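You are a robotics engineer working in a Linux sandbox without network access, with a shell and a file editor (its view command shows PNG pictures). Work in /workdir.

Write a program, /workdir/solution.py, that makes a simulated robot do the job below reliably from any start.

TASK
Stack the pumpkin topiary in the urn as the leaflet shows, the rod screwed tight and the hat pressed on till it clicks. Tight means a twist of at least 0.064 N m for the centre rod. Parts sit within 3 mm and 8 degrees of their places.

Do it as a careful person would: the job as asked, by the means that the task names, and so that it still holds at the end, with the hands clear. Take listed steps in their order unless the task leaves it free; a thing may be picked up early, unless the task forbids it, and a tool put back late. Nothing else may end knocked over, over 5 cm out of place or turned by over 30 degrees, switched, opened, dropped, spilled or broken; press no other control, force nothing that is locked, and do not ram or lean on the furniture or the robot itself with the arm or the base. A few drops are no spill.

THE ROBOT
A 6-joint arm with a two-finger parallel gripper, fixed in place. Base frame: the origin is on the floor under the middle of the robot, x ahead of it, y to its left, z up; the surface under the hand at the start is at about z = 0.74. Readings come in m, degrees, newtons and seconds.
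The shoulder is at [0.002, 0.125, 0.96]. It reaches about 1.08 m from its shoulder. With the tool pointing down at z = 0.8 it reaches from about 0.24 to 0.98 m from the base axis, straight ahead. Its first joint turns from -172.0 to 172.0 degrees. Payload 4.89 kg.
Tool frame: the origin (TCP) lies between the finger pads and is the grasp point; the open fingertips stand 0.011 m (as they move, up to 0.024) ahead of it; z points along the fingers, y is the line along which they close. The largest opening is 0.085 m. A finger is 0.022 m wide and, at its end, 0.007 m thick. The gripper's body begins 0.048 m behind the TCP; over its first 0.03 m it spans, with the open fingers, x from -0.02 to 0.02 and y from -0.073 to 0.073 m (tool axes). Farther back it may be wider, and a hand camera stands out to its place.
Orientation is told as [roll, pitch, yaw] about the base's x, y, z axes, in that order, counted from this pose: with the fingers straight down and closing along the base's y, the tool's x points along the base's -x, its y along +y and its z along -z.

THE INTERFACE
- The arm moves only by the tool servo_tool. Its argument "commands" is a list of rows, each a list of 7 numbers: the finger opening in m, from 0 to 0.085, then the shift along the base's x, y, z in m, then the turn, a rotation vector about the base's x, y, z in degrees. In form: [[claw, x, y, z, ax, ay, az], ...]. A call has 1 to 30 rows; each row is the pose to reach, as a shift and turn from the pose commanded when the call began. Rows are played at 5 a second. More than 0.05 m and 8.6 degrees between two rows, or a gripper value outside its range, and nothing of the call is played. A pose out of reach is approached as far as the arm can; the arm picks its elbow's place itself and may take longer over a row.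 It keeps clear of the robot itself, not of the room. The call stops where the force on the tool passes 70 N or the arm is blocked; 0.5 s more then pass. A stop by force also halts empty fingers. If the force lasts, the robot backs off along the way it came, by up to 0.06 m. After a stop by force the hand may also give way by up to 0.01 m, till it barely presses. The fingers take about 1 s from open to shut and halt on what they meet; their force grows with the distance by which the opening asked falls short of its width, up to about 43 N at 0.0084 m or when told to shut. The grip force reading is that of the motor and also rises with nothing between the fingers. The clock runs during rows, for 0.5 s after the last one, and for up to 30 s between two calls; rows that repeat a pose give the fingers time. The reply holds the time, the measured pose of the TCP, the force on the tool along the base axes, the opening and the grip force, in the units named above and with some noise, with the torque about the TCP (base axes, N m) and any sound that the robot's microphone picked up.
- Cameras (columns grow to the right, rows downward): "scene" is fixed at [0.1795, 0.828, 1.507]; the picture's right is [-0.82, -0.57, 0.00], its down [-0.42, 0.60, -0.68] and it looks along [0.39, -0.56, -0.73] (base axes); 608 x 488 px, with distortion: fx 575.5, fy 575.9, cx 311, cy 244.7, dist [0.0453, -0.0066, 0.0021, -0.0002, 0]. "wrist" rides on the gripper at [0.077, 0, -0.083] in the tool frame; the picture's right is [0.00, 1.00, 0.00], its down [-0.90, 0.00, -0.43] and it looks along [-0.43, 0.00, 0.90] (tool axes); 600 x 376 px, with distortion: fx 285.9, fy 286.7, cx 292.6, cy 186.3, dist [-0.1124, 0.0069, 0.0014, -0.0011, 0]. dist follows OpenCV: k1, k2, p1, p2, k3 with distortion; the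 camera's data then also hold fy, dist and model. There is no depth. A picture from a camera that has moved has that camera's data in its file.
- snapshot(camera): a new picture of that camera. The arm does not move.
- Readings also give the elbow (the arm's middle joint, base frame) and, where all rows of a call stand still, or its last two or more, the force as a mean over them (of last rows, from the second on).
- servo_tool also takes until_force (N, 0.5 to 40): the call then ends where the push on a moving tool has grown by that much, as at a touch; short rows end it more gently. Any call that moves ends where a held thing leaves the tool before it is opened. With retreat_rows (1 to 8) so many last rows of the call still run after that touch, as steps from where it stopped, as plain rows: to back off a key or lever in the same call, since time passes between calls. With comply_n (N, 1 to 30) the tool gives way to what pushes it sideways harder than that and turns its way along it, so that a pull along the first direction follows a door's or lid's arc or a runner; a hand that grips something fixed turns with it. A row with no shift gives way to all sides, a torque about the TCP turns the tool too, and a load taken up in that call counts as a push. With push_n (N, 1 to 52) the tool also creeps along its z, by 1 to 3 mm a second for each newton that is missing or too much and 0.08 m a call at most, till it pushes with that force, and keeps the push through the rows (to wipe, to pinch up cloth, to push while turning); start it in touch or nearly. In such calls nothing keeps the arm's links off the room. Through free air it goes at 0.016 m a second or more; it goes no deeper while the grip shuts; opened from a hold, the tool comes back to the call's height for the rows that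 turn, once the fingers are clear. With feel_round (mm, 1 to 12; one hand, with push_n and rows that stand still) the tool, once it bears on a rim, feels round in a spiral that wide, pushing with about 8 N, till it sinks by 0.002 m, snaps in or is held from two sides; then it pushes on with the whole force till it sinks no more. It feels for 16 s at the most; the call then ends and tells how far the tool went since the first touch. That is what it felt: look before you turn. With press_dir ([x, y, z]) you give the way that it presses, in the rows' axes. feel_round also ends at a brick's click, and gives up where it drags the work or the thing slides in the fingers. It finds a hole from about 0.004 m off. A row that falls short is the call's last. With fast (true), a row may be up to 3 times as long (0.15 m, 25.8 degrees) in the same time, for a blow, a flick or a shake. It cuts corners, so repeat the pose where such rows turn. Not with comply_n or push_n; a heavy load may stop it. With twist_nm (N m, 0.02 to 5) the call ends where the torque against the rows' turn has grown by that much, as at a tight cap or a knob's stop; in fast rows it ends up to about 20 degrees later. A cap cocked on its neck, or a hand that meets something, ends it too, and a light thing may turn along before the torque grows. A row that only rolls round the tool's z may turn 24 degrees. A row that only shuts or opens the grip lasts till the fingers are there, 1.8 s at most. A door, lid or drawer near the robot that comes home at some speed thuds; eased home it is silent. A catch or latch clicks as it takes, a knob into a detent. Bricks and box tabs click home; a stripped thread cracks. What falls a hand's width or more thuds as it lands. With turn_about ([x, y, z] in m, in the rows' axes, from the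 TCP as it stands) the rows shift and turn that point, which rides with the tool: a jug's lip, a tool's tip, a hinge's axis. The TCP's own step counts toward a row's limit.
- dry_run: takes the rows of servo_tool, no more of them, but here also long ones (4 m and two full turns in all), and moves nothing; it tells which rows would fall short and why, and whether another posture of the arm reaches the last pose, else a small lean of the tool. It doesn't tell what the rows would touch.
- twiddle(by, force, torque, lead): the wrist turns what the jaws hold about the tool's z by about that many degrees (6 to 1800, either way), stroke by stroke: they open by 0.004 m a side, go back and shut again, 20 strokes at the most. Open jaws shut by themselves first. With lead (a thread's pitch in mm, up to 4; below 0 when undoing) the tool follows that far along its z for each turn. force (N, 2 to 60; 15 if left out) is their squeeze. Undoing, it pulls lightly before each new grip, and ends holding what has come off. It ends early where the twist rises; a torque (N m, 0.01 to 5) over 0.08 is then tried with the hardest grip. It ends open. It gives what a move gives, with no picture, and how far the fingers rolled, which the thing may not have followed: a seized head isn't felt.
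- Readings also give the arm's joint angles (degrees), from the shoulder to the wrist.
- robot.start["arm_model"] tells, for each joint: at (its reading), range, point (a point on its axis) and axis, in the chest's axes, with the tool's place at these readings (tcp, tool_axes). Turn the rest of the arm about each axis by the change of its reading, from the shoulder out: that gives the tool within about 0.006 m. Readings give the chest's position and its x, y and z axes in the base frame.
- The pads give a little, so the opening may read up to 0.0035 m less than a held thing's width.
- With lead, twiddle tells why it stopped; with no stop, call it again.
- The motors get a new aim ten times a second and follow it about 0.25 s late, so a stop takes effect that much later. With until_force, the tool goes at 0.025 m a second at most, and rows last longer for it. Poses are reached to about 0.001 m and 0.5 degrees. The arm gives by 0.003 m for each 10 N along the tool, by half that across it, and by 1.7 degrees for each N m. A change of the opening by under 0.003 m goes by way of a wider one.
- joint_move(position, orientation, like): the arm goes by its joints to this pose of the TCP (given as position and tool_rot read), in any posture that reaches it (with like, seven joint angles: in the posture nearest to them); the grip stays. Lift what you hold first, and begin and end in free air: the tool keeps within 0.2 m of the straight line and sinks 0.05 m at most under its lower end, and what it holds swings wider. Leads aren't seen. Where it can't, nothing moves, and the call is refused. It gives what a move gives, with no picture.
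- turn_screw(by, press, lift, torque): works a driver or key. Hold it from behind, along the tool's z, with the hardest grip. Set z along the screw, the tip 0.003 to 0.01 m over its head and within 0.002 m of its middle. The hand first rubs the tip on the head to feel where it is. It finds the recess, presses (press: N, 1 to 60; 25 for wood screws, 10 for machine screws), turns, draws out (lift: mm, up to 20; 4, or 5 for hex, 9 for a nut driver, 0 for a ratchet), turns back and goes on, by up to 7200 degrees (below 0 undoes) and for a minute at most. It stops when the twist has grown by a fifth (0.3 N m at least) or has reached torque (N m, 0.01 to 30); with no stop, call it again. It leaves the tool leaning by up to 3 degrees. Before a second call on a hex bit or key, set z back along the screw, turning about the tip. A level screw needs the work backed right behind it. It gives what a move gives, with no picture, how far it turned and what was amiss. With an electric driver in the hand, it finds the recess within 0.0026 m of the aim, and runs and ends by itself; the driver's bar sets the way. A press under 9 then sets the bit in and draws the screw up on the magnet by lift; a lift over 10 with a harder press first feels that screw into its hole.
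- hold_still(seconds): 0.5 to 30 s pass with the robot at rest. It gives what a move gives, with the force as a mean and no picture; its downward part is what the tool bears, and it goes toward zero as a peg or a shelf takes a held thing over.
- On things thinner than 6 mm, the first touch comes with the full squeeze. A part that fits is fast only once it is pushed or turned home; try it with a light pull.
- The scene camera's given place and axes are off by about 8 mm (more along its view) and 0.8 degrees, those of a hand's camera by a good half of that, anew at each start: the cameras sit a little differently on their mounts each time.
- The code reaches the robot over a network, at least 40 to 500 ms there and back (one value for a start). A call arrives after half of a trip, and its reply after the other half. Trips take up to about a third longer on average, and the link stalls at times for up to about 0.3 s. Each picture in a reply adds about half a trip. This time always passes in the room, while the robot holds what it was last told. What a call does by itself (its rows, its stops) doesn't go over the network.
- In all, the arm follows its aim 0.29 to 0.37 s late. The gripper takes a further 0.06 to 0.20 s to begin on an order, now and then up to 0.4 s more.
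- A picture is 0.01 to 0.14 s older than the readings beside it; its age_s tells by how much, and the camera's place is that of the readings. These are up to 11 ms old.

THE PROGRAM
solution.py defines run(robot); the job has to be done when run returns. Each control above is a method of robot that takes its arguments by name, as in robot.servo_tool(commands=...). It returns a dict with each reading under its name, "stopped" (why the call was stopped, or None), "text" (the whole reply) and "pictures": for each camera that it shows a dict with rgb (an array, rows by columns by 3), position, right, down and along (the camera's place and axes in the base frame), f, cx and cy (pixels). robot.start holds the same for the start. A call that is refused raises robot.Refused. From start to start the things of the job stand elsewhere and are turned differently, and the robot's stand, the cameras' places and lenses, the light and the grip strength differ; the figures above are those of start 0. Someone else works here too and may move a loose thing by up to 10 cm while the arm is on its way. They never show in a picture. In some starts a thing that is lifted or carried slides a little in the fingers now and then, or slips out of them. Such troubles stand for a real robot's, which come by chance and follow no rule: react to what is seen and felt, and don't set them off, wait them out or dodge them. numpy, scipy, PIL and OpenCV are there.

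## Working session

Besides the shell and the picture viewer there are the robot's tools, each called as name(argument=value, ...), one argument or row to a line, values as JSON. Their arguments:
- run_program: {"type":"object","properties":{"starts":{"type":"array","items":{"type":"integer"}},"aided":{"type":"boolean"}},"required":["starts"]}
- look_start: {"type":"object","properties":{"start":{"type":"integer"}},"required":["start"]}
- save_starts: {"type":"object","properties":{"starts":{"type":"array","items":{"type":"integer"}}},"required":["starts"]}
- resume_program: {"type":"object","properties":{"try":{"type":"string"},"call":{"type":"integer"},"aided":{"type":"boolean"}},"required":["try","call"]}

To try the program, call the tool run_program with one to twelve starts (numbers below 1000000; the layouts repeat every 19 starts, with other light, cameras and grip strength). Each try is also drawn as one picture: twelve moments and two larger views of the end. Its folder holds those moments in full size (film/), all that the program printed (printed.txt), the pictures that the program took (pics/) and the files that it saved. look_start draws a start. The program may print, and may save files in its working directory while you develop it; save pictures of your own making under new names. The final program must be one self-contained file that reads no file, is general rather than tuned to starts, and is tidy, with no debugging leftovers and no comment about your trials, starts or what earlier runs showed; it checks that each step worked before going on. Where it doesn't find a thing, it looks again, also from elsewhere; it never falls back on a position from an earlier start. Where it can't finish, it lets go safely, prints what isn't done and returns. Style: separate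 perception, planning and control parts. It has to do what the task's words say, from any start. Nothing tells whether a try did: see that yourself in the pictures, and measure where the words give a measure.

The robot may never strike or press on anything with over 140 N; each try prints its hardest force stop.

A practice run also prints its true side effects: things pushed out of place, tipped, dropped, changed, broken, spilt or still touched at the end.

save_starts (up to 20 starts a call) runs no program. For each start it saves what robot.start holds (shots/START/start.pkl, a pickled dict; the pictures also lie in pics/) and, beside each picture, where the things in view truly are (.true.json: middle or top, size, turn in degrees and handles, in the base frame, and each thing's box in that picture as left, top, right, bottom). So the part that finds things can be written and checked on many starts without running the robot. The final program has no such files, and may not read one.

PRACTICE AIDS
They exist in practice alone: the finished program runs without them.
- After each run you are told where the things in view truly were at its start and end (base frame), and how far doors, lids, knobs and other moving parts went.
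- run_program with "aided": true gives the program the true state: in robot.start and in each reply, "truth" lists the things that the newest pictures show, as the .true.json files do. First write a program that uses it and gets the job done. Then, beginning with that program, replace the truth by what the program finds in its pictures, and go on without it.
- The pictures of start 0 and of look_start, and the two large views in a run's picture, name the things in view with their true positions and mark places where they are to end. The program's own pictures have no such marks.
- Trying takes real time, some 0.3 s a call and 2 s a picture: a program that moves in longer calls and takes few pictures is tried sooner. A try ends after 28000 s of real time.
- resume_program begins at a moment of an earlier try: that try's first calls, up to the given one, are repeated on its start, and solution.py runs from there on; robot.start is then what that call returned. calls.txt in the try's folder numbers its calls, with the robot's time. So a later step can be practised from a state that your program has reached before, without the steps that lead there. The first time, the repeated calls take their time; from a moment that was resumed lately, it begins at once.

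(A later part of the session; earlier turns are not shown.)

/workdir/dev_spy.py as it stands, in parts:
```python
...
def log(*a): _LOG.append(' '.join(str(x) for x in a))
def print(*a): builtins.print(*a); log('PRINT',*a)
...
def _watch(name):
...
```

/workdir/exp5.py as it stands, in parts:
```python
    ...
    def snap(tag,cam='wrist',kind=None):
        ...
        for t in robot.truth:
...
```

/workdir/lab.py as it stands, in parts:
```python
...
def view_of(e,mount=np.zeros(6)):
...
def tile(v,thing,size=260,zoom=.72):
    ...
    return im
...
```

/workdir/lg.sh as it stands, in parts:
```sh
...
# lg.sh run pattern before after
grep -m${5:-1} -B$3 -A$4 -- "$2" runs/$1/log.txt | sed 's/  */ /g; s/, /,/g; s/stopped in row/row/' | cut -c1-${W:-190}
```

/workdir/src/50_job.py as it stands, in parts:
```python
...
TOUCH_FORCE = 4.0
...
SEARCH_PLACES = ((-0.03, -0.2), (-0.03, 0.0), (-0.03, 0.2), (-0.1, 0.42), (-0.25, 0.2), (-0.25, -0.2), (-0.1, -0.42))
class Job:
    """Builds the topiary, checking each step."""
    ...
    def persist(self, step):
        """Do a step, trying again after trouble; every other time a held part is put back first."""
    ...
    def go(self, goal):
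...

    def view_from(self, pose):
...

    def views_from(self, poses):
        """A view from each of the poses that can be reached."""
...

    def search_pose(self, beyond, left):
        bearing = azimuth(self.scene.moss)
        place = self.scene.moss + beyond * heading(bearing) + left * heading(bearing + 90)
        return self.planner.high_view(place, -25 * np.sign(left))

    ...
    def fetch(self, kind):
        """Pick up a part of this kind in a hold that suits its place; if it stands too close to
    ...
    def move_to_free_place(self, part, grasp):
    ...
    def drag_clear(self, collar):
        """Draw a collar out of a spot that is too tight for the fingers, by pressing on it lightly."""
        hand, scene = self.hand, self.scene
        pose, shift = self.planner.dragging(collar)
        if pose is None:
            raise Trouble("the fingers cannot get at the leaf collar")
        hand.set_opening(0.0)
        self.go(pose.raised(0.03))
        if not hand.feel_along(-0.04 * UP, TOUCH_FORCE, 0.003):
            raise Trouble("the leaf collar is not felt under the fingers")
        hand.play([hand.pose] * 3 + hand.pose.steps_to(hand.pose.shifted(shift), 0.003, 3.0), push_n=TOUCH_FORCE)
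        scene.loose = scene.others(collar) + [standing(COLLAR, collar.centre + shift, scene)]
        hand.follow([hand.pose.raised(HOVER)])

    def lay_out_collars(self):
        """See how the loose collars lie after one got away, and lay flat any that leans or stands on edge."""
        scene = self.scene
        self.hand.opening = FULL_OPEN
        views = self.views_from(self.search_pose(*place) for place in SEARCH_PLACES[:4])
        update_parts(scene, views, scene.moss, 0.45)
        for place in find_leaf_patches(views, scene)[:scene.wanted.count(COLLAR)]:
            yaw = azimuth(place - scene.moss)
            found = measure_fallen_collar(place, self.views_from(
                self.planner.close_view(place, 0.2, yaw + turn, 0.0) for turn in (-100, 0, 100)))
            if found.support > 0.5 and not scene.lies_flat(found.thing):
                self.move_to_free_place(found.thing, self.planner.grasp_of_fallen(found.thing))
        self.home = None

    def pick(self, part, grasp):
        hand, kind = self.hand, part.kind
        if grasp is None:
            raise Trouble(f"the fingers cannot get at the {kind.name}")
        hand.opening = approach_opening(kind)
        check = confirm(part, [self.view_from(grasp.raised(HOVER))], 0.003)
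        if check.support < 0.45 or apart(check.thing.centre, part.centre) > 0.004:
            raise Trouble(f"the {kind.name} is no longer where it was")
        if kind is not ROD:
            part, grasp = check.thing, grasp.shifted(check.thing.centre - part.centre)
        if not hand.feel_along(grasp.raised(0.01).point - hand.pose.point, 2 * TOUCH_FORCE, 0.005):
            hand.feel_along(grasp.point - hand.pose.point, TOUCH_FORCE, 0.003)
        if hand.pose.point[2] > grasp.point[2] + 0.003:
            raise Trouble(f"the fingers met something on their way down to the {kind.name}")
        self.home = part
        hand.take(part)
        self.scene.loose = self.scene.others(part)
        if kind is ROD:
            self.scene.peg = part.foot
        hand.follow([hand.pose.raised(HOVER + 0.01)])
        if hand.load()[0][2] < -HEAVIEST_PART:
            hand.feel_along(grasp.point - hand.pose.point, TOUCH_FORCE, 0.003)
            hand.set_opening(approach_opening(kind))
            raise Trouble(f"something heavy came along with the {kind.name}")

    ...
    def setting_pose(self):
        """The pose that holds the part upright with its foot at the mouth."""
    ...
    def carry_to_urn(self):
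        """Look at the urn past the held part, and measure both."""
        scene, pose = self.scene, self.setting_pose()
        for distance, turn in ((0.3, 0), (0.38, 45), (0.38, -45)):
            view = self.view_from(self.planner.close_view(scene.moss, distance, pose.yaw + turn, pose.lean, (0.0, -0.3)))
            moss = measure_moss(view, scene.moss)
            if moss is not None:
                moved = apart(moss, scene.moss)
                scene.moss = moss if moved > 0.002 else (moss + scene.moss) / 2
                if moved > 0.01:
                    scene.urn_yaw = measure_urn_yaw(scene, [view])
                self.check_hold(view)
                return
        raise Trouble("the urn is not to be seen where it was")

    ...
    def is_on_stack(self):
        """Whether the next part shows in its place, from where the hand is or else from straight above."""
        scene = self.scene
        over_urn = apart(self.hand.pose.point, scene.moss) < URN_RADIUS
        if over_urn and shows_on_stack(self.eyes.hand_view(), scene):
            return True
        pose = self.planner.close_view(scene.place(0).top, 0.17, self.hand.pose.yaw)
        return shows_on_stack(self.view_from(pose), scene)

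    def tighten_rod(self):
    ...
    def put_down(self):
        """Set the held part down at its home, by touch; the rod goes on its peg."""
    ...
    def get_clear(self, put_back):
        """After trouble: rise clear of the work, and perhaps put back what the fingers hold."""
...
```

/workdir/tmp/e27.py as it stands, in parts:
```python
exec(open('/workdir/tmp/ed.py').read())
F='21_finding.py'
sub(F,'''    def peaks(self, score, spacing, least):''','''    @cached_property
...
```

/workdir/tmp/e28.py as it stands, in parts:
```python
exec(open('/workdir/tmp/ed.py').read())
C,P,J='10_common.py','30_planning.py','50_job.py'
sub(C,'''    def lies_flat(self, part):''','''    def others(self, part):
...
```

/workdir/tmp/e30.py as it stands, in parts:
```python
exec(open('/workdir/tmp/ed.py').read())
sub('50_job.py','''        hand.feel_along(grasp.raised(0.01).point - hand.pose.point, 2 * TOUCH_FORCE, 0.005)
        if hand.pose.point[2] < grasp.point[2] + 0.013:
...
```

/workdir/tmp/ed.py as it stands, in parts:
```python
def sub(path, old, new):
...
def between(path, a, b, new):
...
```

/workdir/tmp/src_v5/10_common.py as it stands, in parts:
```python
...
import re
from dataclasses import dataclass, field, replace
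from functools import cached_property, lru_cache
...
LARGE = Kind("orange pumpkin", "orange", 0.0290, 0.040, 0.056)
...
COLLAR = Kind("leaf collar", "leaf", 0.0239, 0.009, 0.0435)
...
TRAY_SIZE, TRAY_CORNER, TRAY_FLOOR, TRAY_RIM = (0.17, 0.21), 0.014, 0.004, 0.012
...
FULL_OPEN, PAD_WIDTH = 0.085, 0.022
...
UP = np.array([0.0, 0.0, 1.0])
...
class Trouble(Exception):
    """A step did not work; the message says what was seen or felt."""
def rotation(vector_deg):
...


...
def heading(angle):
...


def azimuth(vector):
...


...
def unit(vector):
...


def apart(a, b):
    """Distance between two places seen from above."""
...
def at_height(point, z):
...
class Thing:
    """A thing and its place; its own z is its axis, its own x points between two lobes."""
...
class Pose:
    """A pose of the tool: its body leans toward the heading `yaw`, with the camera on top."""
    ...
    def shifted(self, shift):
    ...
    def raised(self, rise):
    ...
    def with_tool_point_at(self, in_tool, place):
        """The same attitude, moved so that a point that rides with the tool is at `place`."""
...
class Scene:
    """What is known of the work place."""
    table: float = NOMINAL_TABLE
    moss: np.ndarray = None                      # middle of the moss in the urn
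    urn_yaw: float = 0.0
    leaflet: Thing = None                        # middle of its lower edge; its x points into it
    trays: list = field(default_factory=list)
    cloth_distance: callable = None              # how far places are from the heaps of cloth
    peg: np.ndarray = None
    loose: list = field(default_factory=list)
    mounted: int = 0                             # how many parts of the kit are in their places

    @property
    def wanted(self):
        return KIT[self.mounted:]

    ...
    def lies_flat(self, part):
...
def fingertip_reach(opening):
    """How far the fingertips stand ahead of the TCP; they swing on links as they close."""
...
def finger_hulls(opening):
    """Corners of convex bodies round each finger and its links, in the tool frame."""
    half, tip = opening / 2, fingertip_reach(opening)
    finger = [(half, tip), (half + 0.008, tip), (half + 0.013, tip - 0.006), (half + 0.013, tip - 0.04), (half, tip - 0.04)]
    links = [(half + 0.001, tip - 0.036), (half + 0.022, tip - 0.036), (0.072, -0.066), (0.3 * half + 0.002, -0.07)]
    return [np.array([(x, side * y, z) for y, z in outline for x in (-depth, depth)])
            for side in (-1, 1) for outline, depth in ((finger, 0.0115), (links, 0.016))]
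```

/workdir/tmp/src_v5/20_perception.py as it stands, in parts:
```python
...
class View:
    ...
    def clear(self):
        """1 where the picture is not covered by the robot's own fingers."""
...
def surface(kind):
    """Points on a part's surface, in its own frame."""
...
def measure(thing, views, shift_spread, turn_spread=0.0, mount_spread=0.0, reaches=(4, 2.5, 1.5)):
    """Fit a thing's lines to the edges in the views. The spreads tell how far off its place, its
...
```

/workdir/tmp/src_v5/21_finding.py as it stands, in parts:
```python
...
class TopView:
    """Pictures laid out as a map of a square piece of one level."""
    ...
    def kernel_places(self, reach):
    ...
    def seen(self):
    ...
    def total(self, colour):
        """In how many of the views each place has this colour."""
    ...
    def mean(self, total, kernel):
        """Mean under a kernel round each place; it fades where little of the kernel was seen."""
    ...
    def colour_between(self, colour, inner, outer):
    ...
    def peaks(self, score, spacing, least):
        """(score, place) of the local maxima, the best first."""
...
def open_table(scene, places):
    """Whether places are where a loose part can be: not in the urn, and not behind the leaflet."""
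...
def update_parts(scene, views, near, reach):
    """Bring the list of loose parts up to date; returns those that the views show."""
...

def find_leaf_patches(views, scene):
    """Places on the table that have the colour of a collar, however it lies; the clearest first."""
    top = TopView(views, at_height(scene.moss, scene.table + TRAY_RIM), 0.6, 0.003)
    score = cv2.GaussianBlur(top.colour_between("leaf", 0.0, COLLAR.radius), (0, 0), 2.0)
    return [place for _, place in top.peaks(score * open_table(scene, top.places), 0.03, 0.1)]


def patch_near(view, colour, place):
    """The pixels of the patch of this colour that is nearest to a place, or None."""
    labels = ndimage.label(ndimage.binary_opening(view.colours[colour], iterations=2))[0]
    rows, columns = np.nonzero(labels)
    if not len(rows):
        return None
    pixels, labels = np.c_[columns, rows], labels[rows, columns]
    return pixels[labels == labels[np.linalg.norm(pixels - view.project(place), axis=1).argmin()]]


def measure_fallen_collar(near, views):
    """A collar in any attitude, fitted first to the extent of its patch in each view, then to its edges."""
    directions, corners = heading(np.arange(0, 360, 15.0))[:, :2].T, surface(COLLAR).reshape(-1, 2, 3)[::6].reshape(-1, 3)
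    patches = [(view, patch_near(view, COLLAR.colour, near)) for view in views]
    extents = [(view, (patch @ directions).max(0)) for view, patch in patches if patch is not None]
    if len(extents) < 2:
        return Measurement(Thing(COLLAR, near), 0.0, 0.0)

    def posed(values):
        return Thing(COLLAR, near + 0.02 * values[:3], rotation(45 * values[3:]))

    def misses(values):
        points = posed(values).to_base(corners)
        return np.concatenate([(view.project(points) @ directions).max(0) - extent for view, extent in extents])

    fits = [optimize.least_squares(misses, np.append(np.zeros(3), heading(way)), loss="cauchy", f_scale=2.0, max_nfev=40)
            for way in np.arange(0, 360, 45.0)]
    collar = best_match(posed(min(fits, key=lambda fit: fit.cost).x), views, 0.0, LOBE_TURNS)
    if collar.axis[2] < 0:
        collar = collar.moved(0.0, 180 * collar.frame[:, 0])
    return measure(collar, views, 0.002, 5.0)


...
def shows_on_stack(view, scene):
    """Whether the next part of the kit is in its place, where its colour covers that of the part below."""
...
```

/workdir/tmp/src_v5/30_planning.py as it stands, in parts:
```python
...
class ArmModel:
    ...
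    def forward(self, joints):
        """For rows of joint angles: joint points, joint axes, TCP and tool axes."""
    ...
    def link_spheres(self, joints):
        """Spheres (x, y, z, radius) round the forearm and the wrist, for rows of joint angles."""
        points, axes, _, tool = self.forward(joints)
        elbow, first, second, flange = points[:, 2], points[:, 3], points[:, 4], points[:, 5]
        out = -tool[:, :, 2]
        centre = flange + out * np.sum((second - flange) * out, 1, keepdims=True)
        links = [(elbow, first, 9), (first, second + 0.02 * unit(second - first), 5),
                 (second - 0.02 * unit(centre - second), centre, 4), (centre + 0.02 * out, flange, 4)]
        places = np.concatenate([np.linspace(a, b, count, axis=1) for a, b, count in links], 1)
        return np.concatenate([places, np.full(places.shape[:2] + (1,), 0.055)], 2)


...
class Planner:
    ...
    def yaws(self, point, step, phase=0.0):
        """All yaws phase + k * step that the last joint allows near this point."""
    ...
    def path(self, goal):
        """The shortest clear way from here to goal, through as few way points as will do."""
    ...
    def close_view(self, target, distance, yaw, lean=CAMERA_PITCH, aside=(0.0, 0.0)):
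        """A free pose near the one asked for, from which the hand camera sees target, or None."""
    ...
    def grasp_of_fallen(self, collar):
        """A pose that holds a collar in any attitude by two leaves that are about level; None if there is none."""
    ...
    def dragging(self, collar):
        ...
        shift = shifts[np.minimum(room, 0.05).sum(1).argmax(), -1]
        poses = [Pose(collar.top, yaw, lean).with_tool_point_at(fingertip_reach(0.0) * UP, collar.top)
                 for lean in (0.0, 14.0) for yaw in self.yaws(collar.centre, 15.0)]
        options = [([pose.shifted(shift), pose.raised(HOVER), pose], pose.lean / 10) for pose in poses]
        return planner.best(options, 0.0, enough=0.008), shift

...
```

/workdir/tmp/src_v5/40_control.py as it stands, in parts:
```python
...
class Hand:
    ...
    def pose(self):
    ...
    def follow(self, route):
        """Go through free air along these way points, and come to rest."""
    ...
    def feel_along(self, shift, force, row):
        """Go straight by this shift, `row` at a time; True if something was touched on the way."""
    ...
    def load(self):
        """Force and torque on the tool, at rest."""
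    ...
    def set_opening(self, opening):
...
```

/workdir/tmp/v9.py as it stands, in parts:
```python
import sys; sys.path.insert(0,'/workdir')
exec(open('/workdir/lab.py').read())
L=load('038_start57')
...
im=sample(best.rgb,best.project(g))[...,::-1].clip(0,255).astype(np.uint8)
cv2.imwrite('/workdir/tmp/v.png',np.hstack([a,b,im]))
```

```bash
cd /workdir && cat > tmp/e31.py <<'E'
exec(open('/workdir/tmp/ed.py').read())
C,F,P,J='10_common.py','21_finding.py','30_planning.py','50_job.py'
sub(C,'''    finger = [(half, tip), (half + 0.008, tip), (half + 0.013, tip - 0.006), (half + 0.013, tip - 0.04), (half, tip - 0.04)]
''','''    finger = [(half + out, tip - back) for out, back in ((0, 0), (0.008, 0), (0.013, 0.006), (0.013, 0.04), (0, 0.04))]
''')
sub(C,"from dataclasses import","from collections.abc import Callable\nfrom dataclasses import")
sub(C,"cloth_distance: callable","cloth_distance: Callable")
sub(P,"        points, axes, _, tool = self.forward(joints)\n        elbow","        points, _, _, tool = self.forward(joints)\n        elbow")
sub(F,'''    directions, corners = heading(np.arange(0, 360, 15.0))[:, :2].T, surface(COLLAR).reshape(-1, 2, 3)[::6].reshape(-1, 3)
''','''    directions = heading(np.arange(0, 360, 15.0))[:, :2].T
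    corners = surface(COLLAR).reshape(-1, 2, 3)[::6].reshape(-1, 3)
''')
sub(F,'''    fits = [optimize.least_squares(misses, np.append(np.zeros(3), heading(way)), loss="cauchy", f_scale=2.0, max_nfev=40)
            for way in np.arange(0, 360, 45.0)]
''','''    guesses = np.c_[np.zeros((8, 3)), heading(np.arange(0, 360, 45.0))]
    fits = [optimize.least_squares(misses, guess, loss="cauchy", f_scale=2.0, max_nfev=40) for guess in guesses]
''')
sub(J,'''            view = self.view_from(self.planner.close_view(scene.moss, distance, pose.yaw + turn, pose.lean, (0.0, -0.3)))
''','''            look = self.planner.close_view(scene.moss, distance, pose.yaw + turn, pose.lean, (0.0, -0.3))
            view = self.view_from(look)
''')
between(F,'def find_leaf_patches(','def patch_near(','''def find_leaf_patches(views, scene, in_urn):
    """Places on the table, or in the urn beside the stack, that have the colour of a collar, however
    it lies; the clearest first."""
    level = scene.moss[2] + 0.015 if in_urn else scene.table + TRAY_RIM
    top = TopView(views, at_height(scene.moss, level), 0.075 if in_urn else 0.6, 0.003)
    off_stack = np.linalg.norm((top.places - scene.moss)[..., :2], axis=-1) > LARGE.radius + 0.003
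    disc = np.linalg.norm(top.kernel_places(COLLAR.radius), axis=-1) <= COLLAR.radius
    score = top.mean(top.total(COLLAR.colour) * (off_stack if in_urn else open_table(scene, top.places)), disc)
    return [place for _, place in top.peaks(cv2.GaussianBlur(score, (0, 0), 2.0), 0.03, 0.1)]


''')
between(J,'    def lay_out_collars(','    def pick(','''    def lay_out_collars(self):
        """See how the loose collars lie after one got away; any that is not flat on the table is laid there."""
        scene = self.scene
        self.hand.opening = FULL_OPEN
        places = find_leaf_patches([self.view_down_the_rod()], scene, in_urn=True)[:1]
        views = self.views_from(self.search_pose(*place) for place in SEARCH_PLACES[:4])
        update_parts(scene, views, scene.moss, 0.45)
        for place in places + find_leaf_patches(views, scene, in_urn=False)[:scene.wanted.count(COLLAR)]:
            yaw = azimuth(place - scene.moss)
            found = measure_fallen_collar(place, self.views_from(
                self.planner.close_view(place, 0.2, yaw + turn, 0.0) for turn in (-80, 0, 80)))
            collar = found.thing
            if found.support > 0.5 and apart(collar.centre, scene.moss) > 0.02 and not scene.lies_flat(collar):
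                self.move_to_free_place(collar, self.planner.grasp_of_fallen(collar))
        self.home = None

''')
sub(J,'''        pose = self.planner.close_view(scene.place(0).top, 0.17, self.hand.pose.yaw)
        return shows_on_stack(self.view_from(pose), scene)
''','''        return shows_on_stack(self.view_down_the_rod(), scene)
''')
sub(J,'''    def search_pose(self''','''    def view_down_the_rod(self):
        return self.view_from(self.planner.close_view(self.scene.place(0).top, 0.17, self.hand.pose.yaw))

    def search_pose(self''')
E
python3 tmp/e31.py; cat > exp15.py <<'E'

_watch('measure_fallen_collar'); _watch('find_leaf_patches')
def _run(robot):
    job=Job(robot); job.persist(job.survey); sc,hand=job.scene,job.hand
    rng=np.random.default_rng(int(abs(hand.pose.point[0])*1e6))
    job.persist(job.add_next_part); job.persist(job.tighten_rod); job.persist(job.add_next_part)
    states=[]; snap=robot.snapshot
    def snapshot(**k):
        r=snap(**k)
        if hand.held is None: states.extend((round(apart(t['centre'],sc.moss),3),t['centre'][2],t['tilt']) for t in r['truth'] if 'leaf ' in t['name'] and (3<t['tilt']<177 or t['centre'][2]>.751) and not(sc.mounted>2 and abs(t['centre'][2]-.854)<.002))
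        return r
    robot.snapshot=snapshot
    def get():
        if hand.held is None:
            if job.home is not None:
                if job.is_on_stack(): return 'on rod'
                job.lay_out_collars()
            job.fetch(COLLAR)
        return 'ok'
    r=0
    for n in range(9):
        states.clear(); log('CYCLE',n)
        try: ok=job.persist(get)
        except Trouble: ok='FAILED'
        if n: print(n,sc.mounted,'r%.3f'%r,states[:1],ok)
        if ok=='FAILED' or n==8: break
        if ok=='on rod' or (n==4 and sc.mounted==2):
            if sc.mounted>2: break
            if ok=='on rod': sc.mounted+=1; job.home=None
            else: job.persist(job.add_next_part)
            job.persist(job.add_next_part); job.persist(get)
        r=rng.uniform(.008,.05)
        try: job.go(job.setting_pose().raised(.02).shifted(r*heading(rng.uniform(0,360))))
        except Trouble as t: print('exp',t)
        hand.set_opening(.07); job.get_clear(False)
    if hand.held: job.put_down()
E
./build.sh dev exp15.py
```

```text
(no output)
```

run_program(
  starts=[0,16,8,13],
  aided=true,
)

```text
start 0: the program ran to its end; ended at 755 s after 448 calls; force stops 0; side effects: tp collar on the floor; picture: runs/039_start0/film.png
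truly, at the start (base frame, m): granite urn middle [0.598, 0.268, 0.781], turned 44.0 degrees; large bored pumpkin middle [0.387, 0.292, 0.76], turned 104.0 degrees; leaf collar middle [0.535, 0.598, 0.744], turned -42.0 degrees; medium bored pumpkin middle [0.559, 0.11, 0.761], turned -59.0 degrees; leaf collar middle [0.616, 0.473, 0.748], turned 74.0 degrees; small bored pumpkin middle [0.661, 0.119, 0.759], turned 178.0 degrees; centre rod middle [0.635, 0.415, 0.814], turned -90.0 degrees; witch hat middle [0.401, 0.508, 0.768], turned 54.0 degrees; trimming tray middle [0.58, 0.45, 0.752], turned -90.0 degrees
truly, at the end (base frame, m): granite urn middle [0.598, 0.268, 0.781], turned 44.0 degrees; large bored pumpkin middle [0.599, 0.269, 0.83], turned 90.0 degrees; medium bored pumpkin middle [0.559, 0.11, 0.761], turned -59.0 degrees; leaf collar middle [0.758, 0.293, 0.76], turned 107.0 degrees; small bored pumpkin middle [0.661, 0.119, 0.759], turned 178.0 degrees; centre rod middle [0.598, 0.268, 0.878], turned 64.0 degrees; witch hat middle [0.401, 0.508, 0.768], turned 54.0 degrees; purple t-shirt middle [0.732, -0.155, 0.776], its own corners (two of the hem, then the upper outer ends) [[0.732, -0.075, 0.742], [0.743, -0.148, 0.742], [0.64, -0.202, 0.741], [0.815, -0.1, 0.741]], the middle of its top edge [0.719, -0.237, 0.745], 19% lying open; pumpkin tray middle [0.593, 0.073, 0.746], turned -93.0 degrees
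1 2 r0.047 [(0.162, 0.762, 58)] ok
Trying again: the leaf collar is not to be seen.
Trying again: the leaf collar is not to be seen.
Trying again: the leaf collar is not to be seen.
Trying again: the leaf collar is not to be seen.
Trying again: the leaf collar is not to be seen.
Trying again: the leaf collar is not to be seen.
2 2 r0.028 [(0.162, 0.762, 57)] FAILED

start 16: the program ran to its end; ended at 1203 s after 738 calls; force stops 0; side effects: none; picture: runs/039_start16/film.png
truly, at the start (base frame, m): granite urn middle [0.315, -0.605, 0.781], turned 101.0 degrees; large bored pumpkin middle [0.352, -0.766, 0.76], turned -117.0 degrees; leaf collar middle [0.489, -0.831, 0.744], turned -54.0 degrees; medium bored pumpkin middle [0.058, -0.516, 0.757], turned -179.0 degrees; leaf collar middle [0.504, -0.549, 0.744], turned -39.0 degrees; small bored pumpkin middle [0.251, -0.789, 0.755], turned -103.0 degrees; centre rod middle [0.465, -0.735, 0.814], turned -180.0 degrees; witch hat middle [0.629, -0.67, 0.768], turned -86.0 degrees; pumpkin tray middle [0.114, -0.69, 0.746], turned 175.0 degrees
truly, at the end (base frame, m): granite urn middle [0.315, -0.605, 0.781], turned 101.0 degrees; large bored pumpkin middle [0.314, -0.606, 0.83], turned -116.0 degrees; leaf collar middle [0.027, -0.551, 0.744], turned -120.0 degrees; medium bored pumpkin middle [0.315, -0.606, 0.876], turned -172.0 degrees; leaf collar middle [0.315, -0.606, 0.854], turned -171.0 degrees; small bored pumpkin middle [0.268, -0.698, 0.755], turned -108.0 degrees; centre rod middle [0.315, -0.605, 0.878], turned -26.0 degrees; witch hat middle [0.629, -0.67, 0.768], turned -86.0 degrees; pumpkin tray middle [0.114, -0.69, 0.746], turned 175.0 degrees; purple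 t-shirt middle [-0.105, -0.832, 0.776], its own corners (two of the hem, then the upper outer ends) [[-0.025, -0.832, 0.742], [-0.098, -0.843, 0.742], [-0.152, -0.74, 0.741], [-0.05, -0.915, 0.741]], the middle of its top edge [-0.187, -0.819, 0.745], 19% lying open
1 2 r0.011 [] ok
2 2 r0.044 [] ok
3 2 r0.049 [] ok
4 2 r0.011 [(0.563, 0.762, 90)] ok
5 4 r0.030 [] ok
6 4 r0.008 [] ok
7 4 r0.029 [] ok
8 4 r0.029 [] ok

start 8: the program crashed; ended at 828 s after 603 calls; force stops 0; side effects: none; picture: runs/039_start8/film.png
truly, at the start (base frame, m): granite urn middle [0.568, 0.349, 0.781], turned -18.0 degrees; large bored pumpkin middle [0.7, 0.298, 0.76], turned 73.0 degrees; leaf collar middle [0.453, 0.36, 0.744], turned 88.0 degrees; medium bored pumpkin middle [0.63, 0.151, 0.761], turned -71.0 degrees; leaf collar middle [0.4, 0.496, 0.744], turned -109.0 degrees; small bored pumpkin middle [0.401, 0.177, 0.755], turned -14.0 degrees; centre rod middle [0.635, 0.515, 0.814], turned -90.0 degrees; witch hat middle [0.697, 0.392, 0.768], turned -145.0 degrees; pumpkin tray middle [0.58, 0.17, 0.746], turned -90.0 degrees; purple t-shirt middle [0.732, -0.055, 0.776], its own corners (two of the hem, then the upper outer ends) [[0.732, 0.025, 0.742], [0.743, -0.047, 0.742], [0.64, -0.102, 0.741], [0.815, 0.0, 0.741]], the middle of its top edge [0.719, -0.137, 0.745], 19% lying open
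truly, at the end (base frame, m): granite urn middle [0.568, 0.349, 0.781], turned -18.0 degrees; large bored pumpkin middle [0.568, 0.348, 0.83], turned 70.0 degrees; leaf collar middle [0.568, 0.348, 0.854], turned 70.0 degrees; medium bored pumpkin middle [0.568, 0.35, 0.876], turned -65.0 degrees; leaf collar middle [0.533, 0.408, 0.762], turned 165.0 degrees; centre rod middle [0.568, 0.349, 0.878], turned 64.0 degrees; witch hat middle [0.697, 0.392, 0.768], turned -145.0 degrees; trimming tray middle [0.58, 0.551, 0.752], turned -90.0 degrees; pumpkin tray middle [0.58, 0.17, 0.746], turned -90.0 degrees; topiary leaflet middle [0.875, 0.36, 0.873], turned -90.0 degrees; orange t-shirt middle [0.728, 0.775, 0.776], its own corners (two of the hem, then the upper outer ends) [[0.727, 0.696, 0.742], [0.717, 0.768, 0.742], [0.82, 0.822, 0.741], [0.645, 0.72, 0.741]], the middle of its top edge [0.741, 0.858, 0.745], 20% lying open
1 2 r0.026 [] ok
2 2 r0.045 [(0.367, 0.762, 90)] ok
3 2 r0.047 [(0.068, 0.762, 180)] ok
4 2 r0.043 [(0.068, 0.762, 180)] ok
Trying again: the fingers cannot get at the leaf collar.
Trying again: the fingers cannot get at the leaf collar.
Trying again: the fingers cannot get at the leaf collar.
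Trying again: the fingers cannot get at the leaf collar.
Trying again: the fingers cannot get at the leaf collar.
Trying again: the fingers cannot get at the leaf collar.
Traceback (most recent call last):
  File "solution.py", line 2010, in run
    try: _run(SPY)
         ~~~~^^^^^
  File "solution.py", line 2043, in _run
    job.persist(job.add_next_part); job.persist(get)
                                    ~~~~~~~~~~~^^^^^
  File "solution.py", line 1548, in persist
    raise Trouble(f"no success in {ATTEMPTS} attempts")
<run_path>.Trouble: no success in 6 attempts

start 13: the program ran to its end; ended at 1171 s after 847 calls; force stops 0; side effects: none; picture: runs/039_start13/film.png
truly, at the start (base frame, m): granite urn middle [0.36, -0.66, 0.781], turned 180.0 degrees; large bored pumpkin middle [0.286, -0.553, 0.76], turned -27.0 degrees; leaf collar middle [0.609, -0.666, 0.748], turned -10.0 degrees; medium bored pumpkin middle [0.193, -0.552, 0.757], turned 175.0 degrees; leaf collar middle [0.384, -0.517, 0.744], turned 104.0 degrees; small bored pumpkin middle [0.321, -0.769, 0.755], turned 143.0 degrees; centre rod middle [0.549, -0.727, 0.814], turned -176.0 degrees; witch hat middle [0.438, -0.779, 0.768], turned -7.0 degrees
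truly, at the end (base frame, m): 
1 2 r0.025 [] ok
2 2 r0.008 [] ok
3 2 r0.026 [] ok
4 2 r0.040 [(0.164, 0.753, 170)] ok
5 4 r0.014 [(0.152, 0.753, 12)] ok
6 4 r0.012 [] ok
Trying again: the leaf collar slipped out of the fingers.
7 4 r0.011 [(0.119, 0.754, 25)] ok
8 4 r0.047 [] ok
```

```bash
cd /workdir; awk '/CYCLE 3/,/CYCLE 4/' runs/039_start8/log.txt | grep "^M\|PRINT" | cut -c1-200; awk '/CYCLE 1/,/CYCLE 2/' runs/039_start0/log.txt | grep "^M\|PRINT" | cut -c1-200; grep "M furn" runs/039_start0/log.txt | tail -1; grep -h "find_leaf_patches" runs/039_*/log.txt | awk 'NR%2==1' | sort | uniq -c | sort -rn | head -5 | cut -c1-120; grep -B2 "CYCLE 3" runs/039_start8/log.txt | cut -c1-60;  grep -B2 "CYCLE 1" runs/039_start0/log.txt | cut -c1-60
```

```text
M shows_on_stack False
M shows_on_stack False
M find_leaf_patches [array([0.53800561, 0.41549242, 0.8250487 ])]
M update_parts [('witch ', [0.698, 0.392]), ('leaf c', [0.401, 0.283]), ('purple', [0.401, 0.177]), ('white ', [0.63, 0.151])] known 4
M find_leaf_patches [array([0.40000561, 0.28349242, 0.7520487 ]), array([0.53500561, 0.41549242, 0.7520487 ])]
M measure_fallen_collar leaf collar [0.5297 0.4119 0.7747] tilt 52.6 sup 0.42 vis 1.00 moved [0. 0. 0.] err [-3.3  3.9 12.7] truetilt 180 yawerr 3.7
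M measure_fallen_collar leaf collar [0.4    0.2825 0.7449] tilt 2.9 sup 0.95 vis 1.00 moved [0. 0. 0.] err [-0.   0.5  0.9] truetilt 180 yawerr -0.2
M measure_fallen_collar leaf collar [0.5298 0.4105 0.7704] tilt 56.5 sup 0.33 vis 1.00 moved [0. 0. 0.] err [-3.2  2.5  8.4] truetilt 180 yawerr 7.6
M update_parts [('purple', [0.401, 0.176]), ('leaf c', [0.4, 0.283])] known 4
M confirm leaf collar [0.4001 0.2824 0.7445] tilt 0.0 sup 0.95 vis 1.00 moved [-0.1 -0.2  0. ] err [0.1 0.4 0.5] truetilt 180 yawerr -0.2
PRINT 3 2 r0.047 [(0.068, 0.762, 180)] ok
M shows_on_stack False
M shows_on_stack False
M find_leaf_patches []
M update_parts [('witch ', [0.401, 0.508]), ('leaf c', [0.536, 0.599]), ('purple', [0.662, 0.119]), ('white ', [0.559, 0.11])] known 4
M find_leaf_patches [array([0.53529483, 0.59586971, 0.75196425]), array([0.74829483, 0.28986971, 0.75196425])]
M measure_fallen_collar leaf collar [0.5355 0.599  0.7447] tilt 1.1 sup 0.98 vis 1.00 moved [0. 0. 0.] err [0.5 1.  0.7] truetilt 0 yawerr -0.5
M measure_fallen_collar leaf collar [0.7591 0.2897 0.7621] tilt 58.6 sup 0.97 vis 1.00 moved [0. 0. 0.] err [0.1 0.7 0.1] truetilt 58 yawerr 14.8
M update_parts [] known 4
M update_parts [('witch ', [0.401, 0.508]), ('leaf c', [0.535, 0.599])] known 4
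M confirm leaf collar [0.5356 0.5989 0.7445] tilt 0.0 sup 0.96 vis 1.00 moved [ 0.1 -0.2  0. ] err [0.6 0.9 0.5] truetilt 0 yawerr -0.4
PRINT 1 2 r0.047 [(0.162, 0.762, 58)] ok
M furn (array([0.761, 0.258, 0.74 ]), 4) [(array([0.58, 0.45]), 90), (array([0.593, 0.074]), 87)] True
     18 M find_leaf_patches []
      2 M find_leaf_patches [array([0.53800561, 0.41549242, 0.8250487 ])]
      2 M find_leaf_patches [array([ 0.36302053, -0.73480115,  0.82472295])]
      1 M find_leaf_patches [array([ 0.36900837, -0.54572105,  0.82426126])]
  . 295 end 509.7 [0.5873, 0.3962, 0.9926] [0.2, 27.0, 47.7]
  . 296 end 510.9 [0.5874, 0.3964, 1.0003] [0.2, 27.0, 47.7]
CYCLE 3
  . 140 end 387.2 [0.6343, 0.3047, 0.9901] [0.0, 26.8, 23.4]
  . 141 end 388.8 [0.6348, 0.3038, 1.0018] [0.0, 26.8, 23.4]
CYCLE 1
```

```bash
cd /workdir && awk '/CYCLE 1/,/CYCLE 2/' runs/039_start0/log.txt | grep -A8 "tilt 58.6" | sed 's/  */ /g; s/, /,/g; s/stopped in row/row/' | cut -c1-170
```

```text
M measure_fallen_collar leaf collar [0.7591 0.2897 0.7621] tilt 58.6 sup 0.97 vis 1.00 moved [0. 0. 0.] err [0.1 0.7 0.1] truetilt 58 yawerr 14.8
 . 193 end 446.7 [0.7405,0.2857,0.8497] [0.0,0.0,27.7] F [0.02,-0.06,0.19] T [-0.03,0.0,0.0] g 0.0002 34.9 dry1 
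 . 195 end 449.1 [0.7546,0.2892,0.8197] [0.0,0.1,0.2] F [0.9,0.4,-0.5] T [0.01,0.02,-0.01] g 0.0002 34.1 dry1 
 . 196 end 451.4 [0.7547,0.2894,0.8054] [0.0,0.1,0.3] F [1.0,-0.6,-0.6] T [-0.01,0.03,0.01] g 0.0002 34.5 row 7: TOUCH 
 . 197 end 456.2 [0.7107,0.2889,0.7796] [0.0,0.1,0.3] F [-0.2,-0.4,-0.1] T [0.0,-0.01,0.0] g 0.0002 34.8 
 . 198 end 457.8 [0.7102,0.29,0.8288] [0.0,0.1,0.3] F [0.4,-0.4,-0.7] T [0.01,0.0,0.0] g 0.0002 34.8 
 . 201 end 461.9 [0.7311,0.2602,0.8767] [-0.2,25.3,-60.0] F [0.2,0.4,-0.3] T [0.0,0.0,-0.02] g 0.0851 0.1 dry2 
 # 202 PIC 38 wrist end
M update_parts [] known 4
```

```bash
cd /workdir && cat > tmp/e32.py <<'E'
exec(open('/workdir/tmp/ed.py').read())
F,J='21_finding.py','50_job.py'
between(F,'def find_leaf_patches(','def patch_near(','''def find_leaf_patches(views, scene):
    """Places on the table that have the colour of a collar, however it lies; the clearest first."""
    top = TopView(views, at_height(scene.moss, scene.table + TRAY_RIM), 0.7, 0.003)
    score = cv2.GaussianBlur(top.colour_between(COLLAR.colour, 0.0, COLLAR.radius), (0, 0), 2.0)
    return [place for _, place in top.peaks(score * open_table(scene, top.places), 0.03, 0.1)]


''')
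between(J,'    def lay_out_collars(','    def pick(','''    def lay_out_collars(self):
        """After a collar got away: lay flat any that leans or stands on edge, till none is seen to."""
        for _ in range(3):
            collar = self.askew_collar()
            if collar is None:
                break
            self.move_to_free_place(collar, self.planner.grasp_of_fallen(collar))
        self.home = None

    def askew_collar(self):
        """A loose collar that does not lie flat, or None; the search widens till all collars are seen."""
        scene, views, count = self.scene, [], self.scene.wanted.count(COLLAR)
        self.hand.opening = FULL_OPEN
        for search in (SEARCH_PLACES[:3], SEARCH_PLACES[3:]):
            views += self.views_from(self.search_pose(*place) for place in search)
            patches = find_leaf_patches(views, scene)[:count]
            if len(patches) == count:
                break
        update_parts(scene, views, scene.moss, 0.45)
        for place in patches:
            yaw = azimuth(place - scene.moss)
            found = measure_fallen_collar(place, self.views_from(
                self.planner.close_view(place, 0.2, yaw + turn, 0.0) for turn in (-80, 0, 80)))
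            if found.support > 0.5 and not scene.lies_flat(found.thing):
                return found.thing
        return None

''')
sub(J,'''        return shows_on_stack(self.view_down_the_rod(), scene)
''','''        pose = self.planner.close_view(scene.place(0).top, 0.17, self.hand.pose.yaw)
        return shows_on_stack(self.view_from(pose), scene)
''')
between(J,'    def view_down_the_rod(','    def search_pose(','')
E
python3 tmp/e32.py && ./build.sh && python3 tmp/lint.py && cat > tmp/v10.py <<'E'
import sys; sys.path.insert(0,'/workdir')
exec(open('/workdir/lab.py').read())
import re
L=load('039_start8'); txt=open('/workdir/runs/039_start8/log.txt').read()
i=txt.index('tilt 52.6'); ids=[int(x) for x in re.findall(r'PIC (\d+)',txt[:i])[-3:]]
V=[view_of(L[k],L[k]['mount']) for k in ids]; t=Thing(COLLAR,np.array([.533,.408,.7625]),rotation(165*UP))
cv2.imwrite('/workdir/tmp/v.png',np.hstack([tile(v,t,300,1.3) for v in V]))
m=measure(t,V,.002,5.); print(m.support,m.thing.tilt,m.thing.centre)
E
timeout 200 python3 tmp/v10.py
```

```text
long measure 44
long path 35
once: ['run']
undefined: set()
1955
0.7367955898241632 2.463260294800224 [0.5334 0.408  0.7628]
```

View /workdir/tmp/v.png

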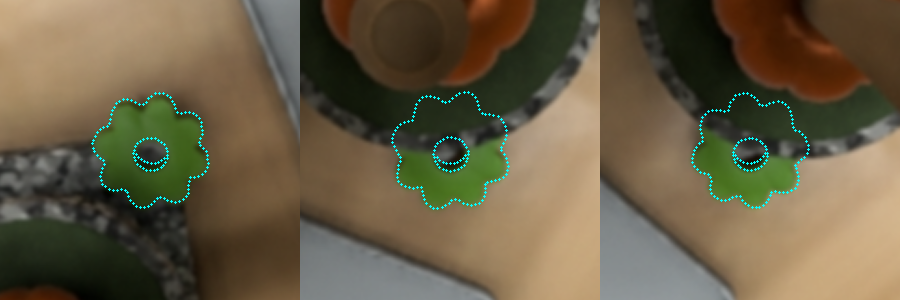

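```bash
cd /workdir && sed -i 's/for turn in (-80, 0, 80)))/for turn in (-55, 0, 55)))/' src/50_job.py && cat > exp16.py <<'E'

_watch('measure_fallen_collar'); _watch('find_leaf_patches')
def _run(robot):
    job=Job(robot); sc,hand=job.scene,job.hand
    hand.follow([hand.pose.raised(.08)]); sc.mounted=2; job.rod_is_tight=True
    job.persist(job.survey)
    job.home=sc.place(0)
    while sc.mounted<5: job.persist(job.add_next_part)
E
./build.sh dev exp16.py
```

```text
(no output)
```

resume_program(
  try="039_start8",
  call=296,
  aided=true,
)

```text
start 8: the program crashed; ended at 760 s after 282 calls; force stops 0; side effects: none; picture: runs/040_start8/film.png
truly, at the start (base frame, m): granite urn middle [0.568, 0.349, 0.781], turned -18.0 degrees; large bored pumpkin middle [0.7, 0.298, 0.76], turned 73.0 degrees; leaf collar middle [0.453, 0.36, 0.744], turned 88.0 degrees; medium bored pumpkin middle [0.63, 0.151, 0.761], turned -71.0 degrees; leaf collar middle [0.4, 0.496, 0.744], turned -109.0 degrees; small bored pumpkin middle [0.401, 0.177, 0.755], turned -14.0 degrees; centre rod middle [0.635, 0.515, 0.814], turned -90.0 degrees; witch hat middle [0.697, 0.392, 0.768], turned -145.0 degrees; pumpkin tray middle [0.58, 0.17, 0.746], turned -90.0 degrees; purple t-shirt middle [0.732, -0.055, 0.776], its own corners (two of the hem, then the upper outer ends) [[0.732, 0.025, 0.742], [0.743, -0.047, 0.742], [0.64, -0.102, 0.741], [0.815, 0.0, 0.741]], the middle of its top edge [0.719, -0.137, 0.745], 19% lying open
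truly, at the end (base frame, m): granite urn middle [0.568, 0.349, 0.781], turned -18.0 degrees; large bored pumpkin middle [0.568, 0.348, 0.83], turned 70.0 degrees; leaf collar middle [0.4, 0.282, 0.744], turned 37.0 degrees; medium bored pumpkin middle [0.63, 0.151, 0.761], turned -71.0 degrees; leaf collar middle [0.533, 0.408, 0.762], turned 165.0 degrees; small bored pumpkin middle [0.401, 0.177, 0.755], turned -14.0 degrees; centre rod middle [0.568, 0.349, 0.878], turned 64.0 degrees; witch hat middle [0.697, 0.392, 0.768], turned -145.0 degrees; trimming tray middle [0.58, 0.551, 0.752], turned -90.0 degrees; pumpkin tray middle [0.58, 0.17, 0.746], turned -90.0 degrees; topiary leaflet middle [0.875, 0.36, 0.873], turned -90.0 degrees; orange t-shirt middle [0.728, 0.775, 0.776], its own corners (two of the hem, then the upper outer ends) [[0.727, 0.696, 0.742], [0.717, 0.768, 0.742], [0.82, 0.822, 0.741], [0.645, 0.72, 0.741]], the middle of its top edge [0.741, 0.858, 0.745], 20% lying open
Trying again: the fingers cannot get at the leaf collar.
Trying again: the fingers cannot get at the leaf collar.
Trying again: the fingers cannot get at the leaf collar.
Trying again: the fingers cannot get at the leaf collar.
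Trying again: the fingers cannot get at the leaf collar.
Trying again: the fingers cannot get at the leaf collar.
Traceback (most recent call last):
  File "solution.py", line 2015, in run
    try: _run(SPY)
         ~~~~^^^^^
  File "solution.py", line 2025, in _run
    while sc.mounted<5: job.persist(job.add_next_part)
                        ~~~~~~~~~~~^^^^^^^^^^^^^^^^^^^
  File "solution.py", line 1544, in persist
    raise Trouble(f"no success in {ATTEMPTS} attempts")
<run_path>.Trouble: no success in 6 attempts
```

resume_program(
  try="039_start0",
  call=141,
  aided=true,
)

```text
start 0: the program crashed; ended at 902 s after 411 calls; force stops 0; side effects: none; picture: runs/041_start0/film.png
truly, at the start (base frame, m): granite urn middle [0.598, 0.268, 0.781], turned 44.0 degrees; large bored pumpkin middle [0.387, 0.292, 0.76], turned 104.0 degrees; leaf collar middle [0.535, 0.598, 0.744], turned -42.0 degrees; medium bored pumpkin middle [0.559, 0.11, 0.761], turned -59.0 degrees; leaf collar middle [0.616, 0.473, 0.748], turned 74.0 degrees; small bored pumpkin middle [0.661, 0.119, 0.759], turned 178.0 degrees; centre rod middle [0.635, 0.415, 0.814], turned -90.0 degrees; witch hat middle [0.401, 0.508, 0.768], turned 54.0 degrees; trimming tray middle [0.58, 0.45, 0.752], turned -90.0 degrees
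truly, at the end (base frame, m): granite urn middle [0.598, 0.268, 0.781], turned 44.0 degrees; large bored pumpkin middle [0.598, 0.269, 0.83], turned 90.0 degrees; leaf collar middle [0.598, 0.268, 0.854], turned -46.0 degrees; medium bored pumpkin middle [0.598, 0.268, 0.876], turned -46.0 degrees; leaf collar middle [0.759, 0.294, 0.76], turned 107.0 degrees; small bored pumpkin middle [0.661, 0.119, 0.759], turned 178.0 degrees; centre rod middle [0.598, 0.268, 0.878], turned 64.0 degrees; witch hat middle [0.401, 0.508, 0.768], turned 54.0 degrees; purple t-shirt middle [0.732, -0.155, 0.776], its own corners (two of the hem, then the upper outer ends) [[0.732, -0.075, 0.742], [0.743, -0.148, 0.742], [0.64, -0.202, 0.741], [0.815, -0.1, 0.741]], the middle of its top edge [0.719, -0.237, 0.745], 19% lying open; pumpkin tray middle [0.593, 0.073, 0.746], turned -93.0 degrees
Trying again: the leaf collar is not to be seen.
Trying again: the leaf collar is not to be seen.
Trying again: the leaf collar is not to be seen.
Trying again: the leaf collar is not to be seen.
Trying again: the leaf collar is not to be seen.
Trying again: the leaf collar is not to be seen.
Traceback (most recent call last):
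  File "solution.py", line 2015, in run
    try: _run(SPY)
         ~~~~^^^^^
  File "solution.py", line 2025, in _run
    while sc.mounted<5: job.persist(job.add_next_part)
                        ~~~~~~~~~~~^^^^^^^^^^^^^^^^^^^
  File "solution.py", line 1544, in persist
    raise Trouble(f"no success in {ATTEMPTS} attempts")
<run_path>.Trouble: no success in 6 attempts
```

```bash
cd /workdir && grep -m2 "measure_fallen" runs/040_start8/log.txt | cut -c1-170; cat > tmp/e33.py <<'E'
exec(open('/workdir/tmp/ed.py').read())
P,J='30_planning.py','50_job.py'
sub(P,'''        poses = [Pose(collar.top, yaw, lean).with_tool_point_at(fingertip_reach(0.0) * UP, collar.top)
                 for lean in (0.0, 14.0) for yaw in self.yaws(collar.centre, 15.0)]
''','''        spot = collar.top + COLLAR.radius / 2 * unit(shift)
        poses = [Pose(spot, yaw, lean).with_tool_point_at(fingertip_reach(0.0) * UP, spot)
                 for lean in (0.0, 14.0, 27.0) for yaw in self.yaws(spot, 15.0)]
''')
sub(J,"hand.feel_along(-0.04 * UP, TOUCH_FORCE, 0.003):\n            raise Trouble(\"the leaf collar is not felt","hand.feel_along(-0.05 * UP, TOUCH_FORCE, 0.003):\n            raise Trouble(\"the leaf collar is not felt")
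E
python3 tmp/e33.py; python3 - <<'E'
s=open('/workdir/exp16.py').read()
s=s.replace("    job.home=sc.place(0)\n    while sc.mounted<5: job.persist(job.add_next_part)\n","    try: job.lay_out_collars()\n    except Trouble as t: print(t)\n")
open('/workdir/exp16.py','w').write(s)
E
./build.sh dev exp16.py
```

```text
M measure_fallen_collar leaf collar [0.3998 0.2823 0.7443] tilt 2.1 sup 0.96 vis 1.00 moved [0. 0. 0.] err [-0.2  0.3  0.3] truetilt 180 yawerr -0.2
M measure_fallen_collar leaf collar [0.5347 0.408  0.7605] tilt 1.3 sup 0.94 vis 1.00 moved [0. 0. 0.] err [ 1.7 -0.  -1.5] truetilt 180 yawerr -1.0
```

resume_program(
  try="039_start8",
  call=296,
  aided=true,
)

```text
start 8: the program ran to its end; ended at 702 s after 167 calls; force stops 0; side effects: none; picture: runs/042_start8/film.png
truly, at the start (base frame, m): granite urn middle [0.568, 0.349, 0.781], turned -18.0 degrees; large bored pumpkin middle [0.7, 0.298, 0.76], turned 73.0 degrees; leaf collar middle [0.453, 0.36, 0.744], turned 88.0 degrees; medium bored pumpkin middle [0.63, 0.151, 0.761], turned -71.0 degrees; leaf collar middle [0.4, 0.496, 0.744], turned -109.0 degrees; small bored pumpkin middle [0.401, 0.177, 0.755], turned -14.0 degrees; centre rod middle [0.635, 0.515, 0.814], turned -90.0 degrees; witch hat middle [0.697, 0.392, 0.768], turned -145.0 degrees; pumpkin tray middle [0.58, 0.17, 0.746], turned -90.0 degrees; purple t-shirt middle [0.732, -0.055, 0.776], its own corners (two of the hem, then the upper outer ends) [[0.732, 0.025, 0.742], [0.743, -0.047, 0.742], [0.64, -0.102, 0.741], [0.815, 0.0, 0.741]], the middle of its top edge [0.719, -0.137, 0.745], 19% lying open
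truly, at the end (base frame, m):
```

resume_program(
  try="039_start0",
  call=141,
  aided=true,
)

```text
start 0: the program ran to its end; ended at 629 s after 165 calls; force stops 0; side effects: none; picture: runs/043_start0/film.png
truly, at the start (base frame, m): granite urn middle [0.598, 0.268, 0.781], turned 44.0 degrees; large bored pumpkin middle [0.387, 0.292, 0.76], turned 104.0 degrees; leaf collar middle [0.535, 0.598, 0.744], turned -42.0 degrees; medium bored pumpkin middle [0.559, 0.11, 0.761], turned -59.0 degrees; leaf collar middle [0.616, 0.473, 0.748], turned 74.0 degrees; small bored pumpkin middle [0.661, 0.119, 0.759], turned 178.0 degrees; centre rod middle [0.635, 0.415, 0.814], turned -90.0 degrees; witch hat middle [0.401, 0.508, 0.768], turned 54.0 degrees; trimming tray middle [0.58, 0.45, 0.752], turned -90.0 degrees
truly, at the end (base frame, m): granite urn middle [0.598, 0.268, 0.781], turned 44.0 degrees; large bored pumpkin middle [0.598, 0.269, 0.83], turned 90.0 degrees; leaf collar middle [0.535, 0.598, 0.744], turned -42.0 degrees; medium bored pumpkin middle [0.559, 0.11, 0.761], turned -59.0 degrees; leaf collar middle [0.759, 0.294, 0.761], turned 103.0 degrees; small bored pumpkin middle [0.661, 0.119, 0.759], turned 178.0 degrees; centre rod middle [0.598, 0.268, 0.878], turned 64.0 degrees; witch hat middle [0.401, 0.508, 0.768], turned 54.0 degrees; topiary leaflet middle [0.855, 0.255, 0.873], turned -87.0 degrees; trimming tray middle [0.58, 0.45, 0.752], turned -90.0 degrees; pumpkin tray middle [0.593, 0.073, 0.746], turned -93.0 degrees; orange t-shirt middle [0.728, 0.675, 0.776], its own corners (two of the hem, then the upper outer ends) [[0.728, 0.595, 0.742], [0.717, 0.668, 0.742], [0.82, 0.722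, 0.741], [0.645, 0.62, 0.741]], the middle of its top edge [0.741, 0.757, 0.745], 20% lying open
```

```bash
cd /workdir && for r in $(ls -d runs/04[23]_*); do echo $r; grep -A5 "measure_fallen" $r/log.txt | grep "measure_fallen\|TOUCH\|PRINT" | sed 's/  */ /g; s/, /,/g; s/stopped in row/row/' | cut -c1-170; done
```

```text
runs/042_start8
M measure_fallen_collar leaf collar [0.3997 0.2822 0.7444] tilt 2.0 sup 0.96 vis 1.00 moved [0. 0. 0.] err [-0.3 0.2 0.4] truetilt 180 yawerr -0.1
M measure_fallen_collar leaf collar [0.5344 0.4078 0.7607] tilt 0.8 sup 0.95 vis 1.00 moved [0. 0. 0.] err [ 1.4 -0.2 -1.3] truetilt 180 yawerr -0.7
 . 77 end 596.2 [0.5226,0.4122,0.7906] [-0.2,-0.3,-59.9] F [0.2,0.5,0.6] T [0.02,0.01,0.01] g 0.0002 27.8 row 12: TOUCH 
M measure_fallen_collar leaf collar [0.3998 0.2823 0.7444] tilt 2.2 sup 0.95 vis 1.00 moved [0. 0. 0.] err [-0.2 0.3 0.4] truetilt 180 yawerr -0.1
M measure_fallen_collar leaf collar [0.5245 0.4106 0.7602] tilt 43.7 sup 0.59 vis 1.00 moved [0. 0. 0.] err [-0.5 0.6 1.2] truetilt 137 yawerr 1.0
M measure_fallen_collar leaf collar [0.4238 0.3975 0.7445] tilt 1.8 sup 0.93 vis 1.00 moved [0. 0. 0.] 
M measure_fallen_collar leaf collar [0.3997 0.2823 0.7444] tilt 2.4 sup 0.95 vis 1.00 moved [0. 0. 0.] 
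runs/043_start0
M measure_fallen_collar leaf collar [0.5354 0.599 0.7447] tilt 1.5 sup 0.98 vis 1.00 moved [0. 0. 0.] err [0.4 1. 0.7] truetilt 0 yawerr -0.5
M measure_fallen_collar leaf collar [0.7593 0.29 0.7617] tilt 58.6 sup 0.98 vis 1.00 moved [0. 0. 0.] err [ 0.3 1. -0.3] truetilt 58 yawerr 14.7
 . 77 end 497.7 [0.7438,0.2896,0.7856] [-0.3,-0.3,-120.3] F [-0.3,0.7,-0.3] T [0.03,0.02,0.03] g 0.0 34.8 row 13: TOUCH 
M measure_fallen_collar leaf collar [0.5354 0.5989 0.7449] tilt 1.6 sup 0.97 vis 1.00 moved [0. 0. 0.] err [0.4 0.9 0.9] truetilt 0 yawerr -0.5
M measure_fallen_collar leaf collar [0.7585 0.2939 0.7606] tilt 58.3 sup 0.98 vis 1.00 moved [0. 0. 0.] err [ 0.5 0.9 -0.4] truetilt 57 yawerr -19.4
 . 120 end 560.1 [0.7427,0.2939,0.7847] [-0.3,0.0,-120.0] F [0.1,-0.2,0.9] T [0.01,0.01,-0.02] g 0.0001 34.4 row 13: TOUCH 
M measure_fallen_collar leaf collar [0.5355 0.5989 0.7448] tilt 1.7 sup 0.98 vis 1.00 moved [0. 0. 0.] err [0.5 0.9 0.8] truetilt 0 yawerr -0.5
M measure_fallen_collar leaf collar [0.7588 0.2941 0.7602] tilt 58.4 sup 0.96 vis 1.00 moved [0. 0. 0.] err [ 0.8 1.1 -0.8] truetilt 57 yawerr -5.4
 . 163 end 622.7 [0.7424,0.2931,0.7838] [-0.4,0.1,-120.0] F [-0.3,-0.3,0.2] T [0.01,-0.02,0.03] g 0.0 34.6 row 14: TOUCH 
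```

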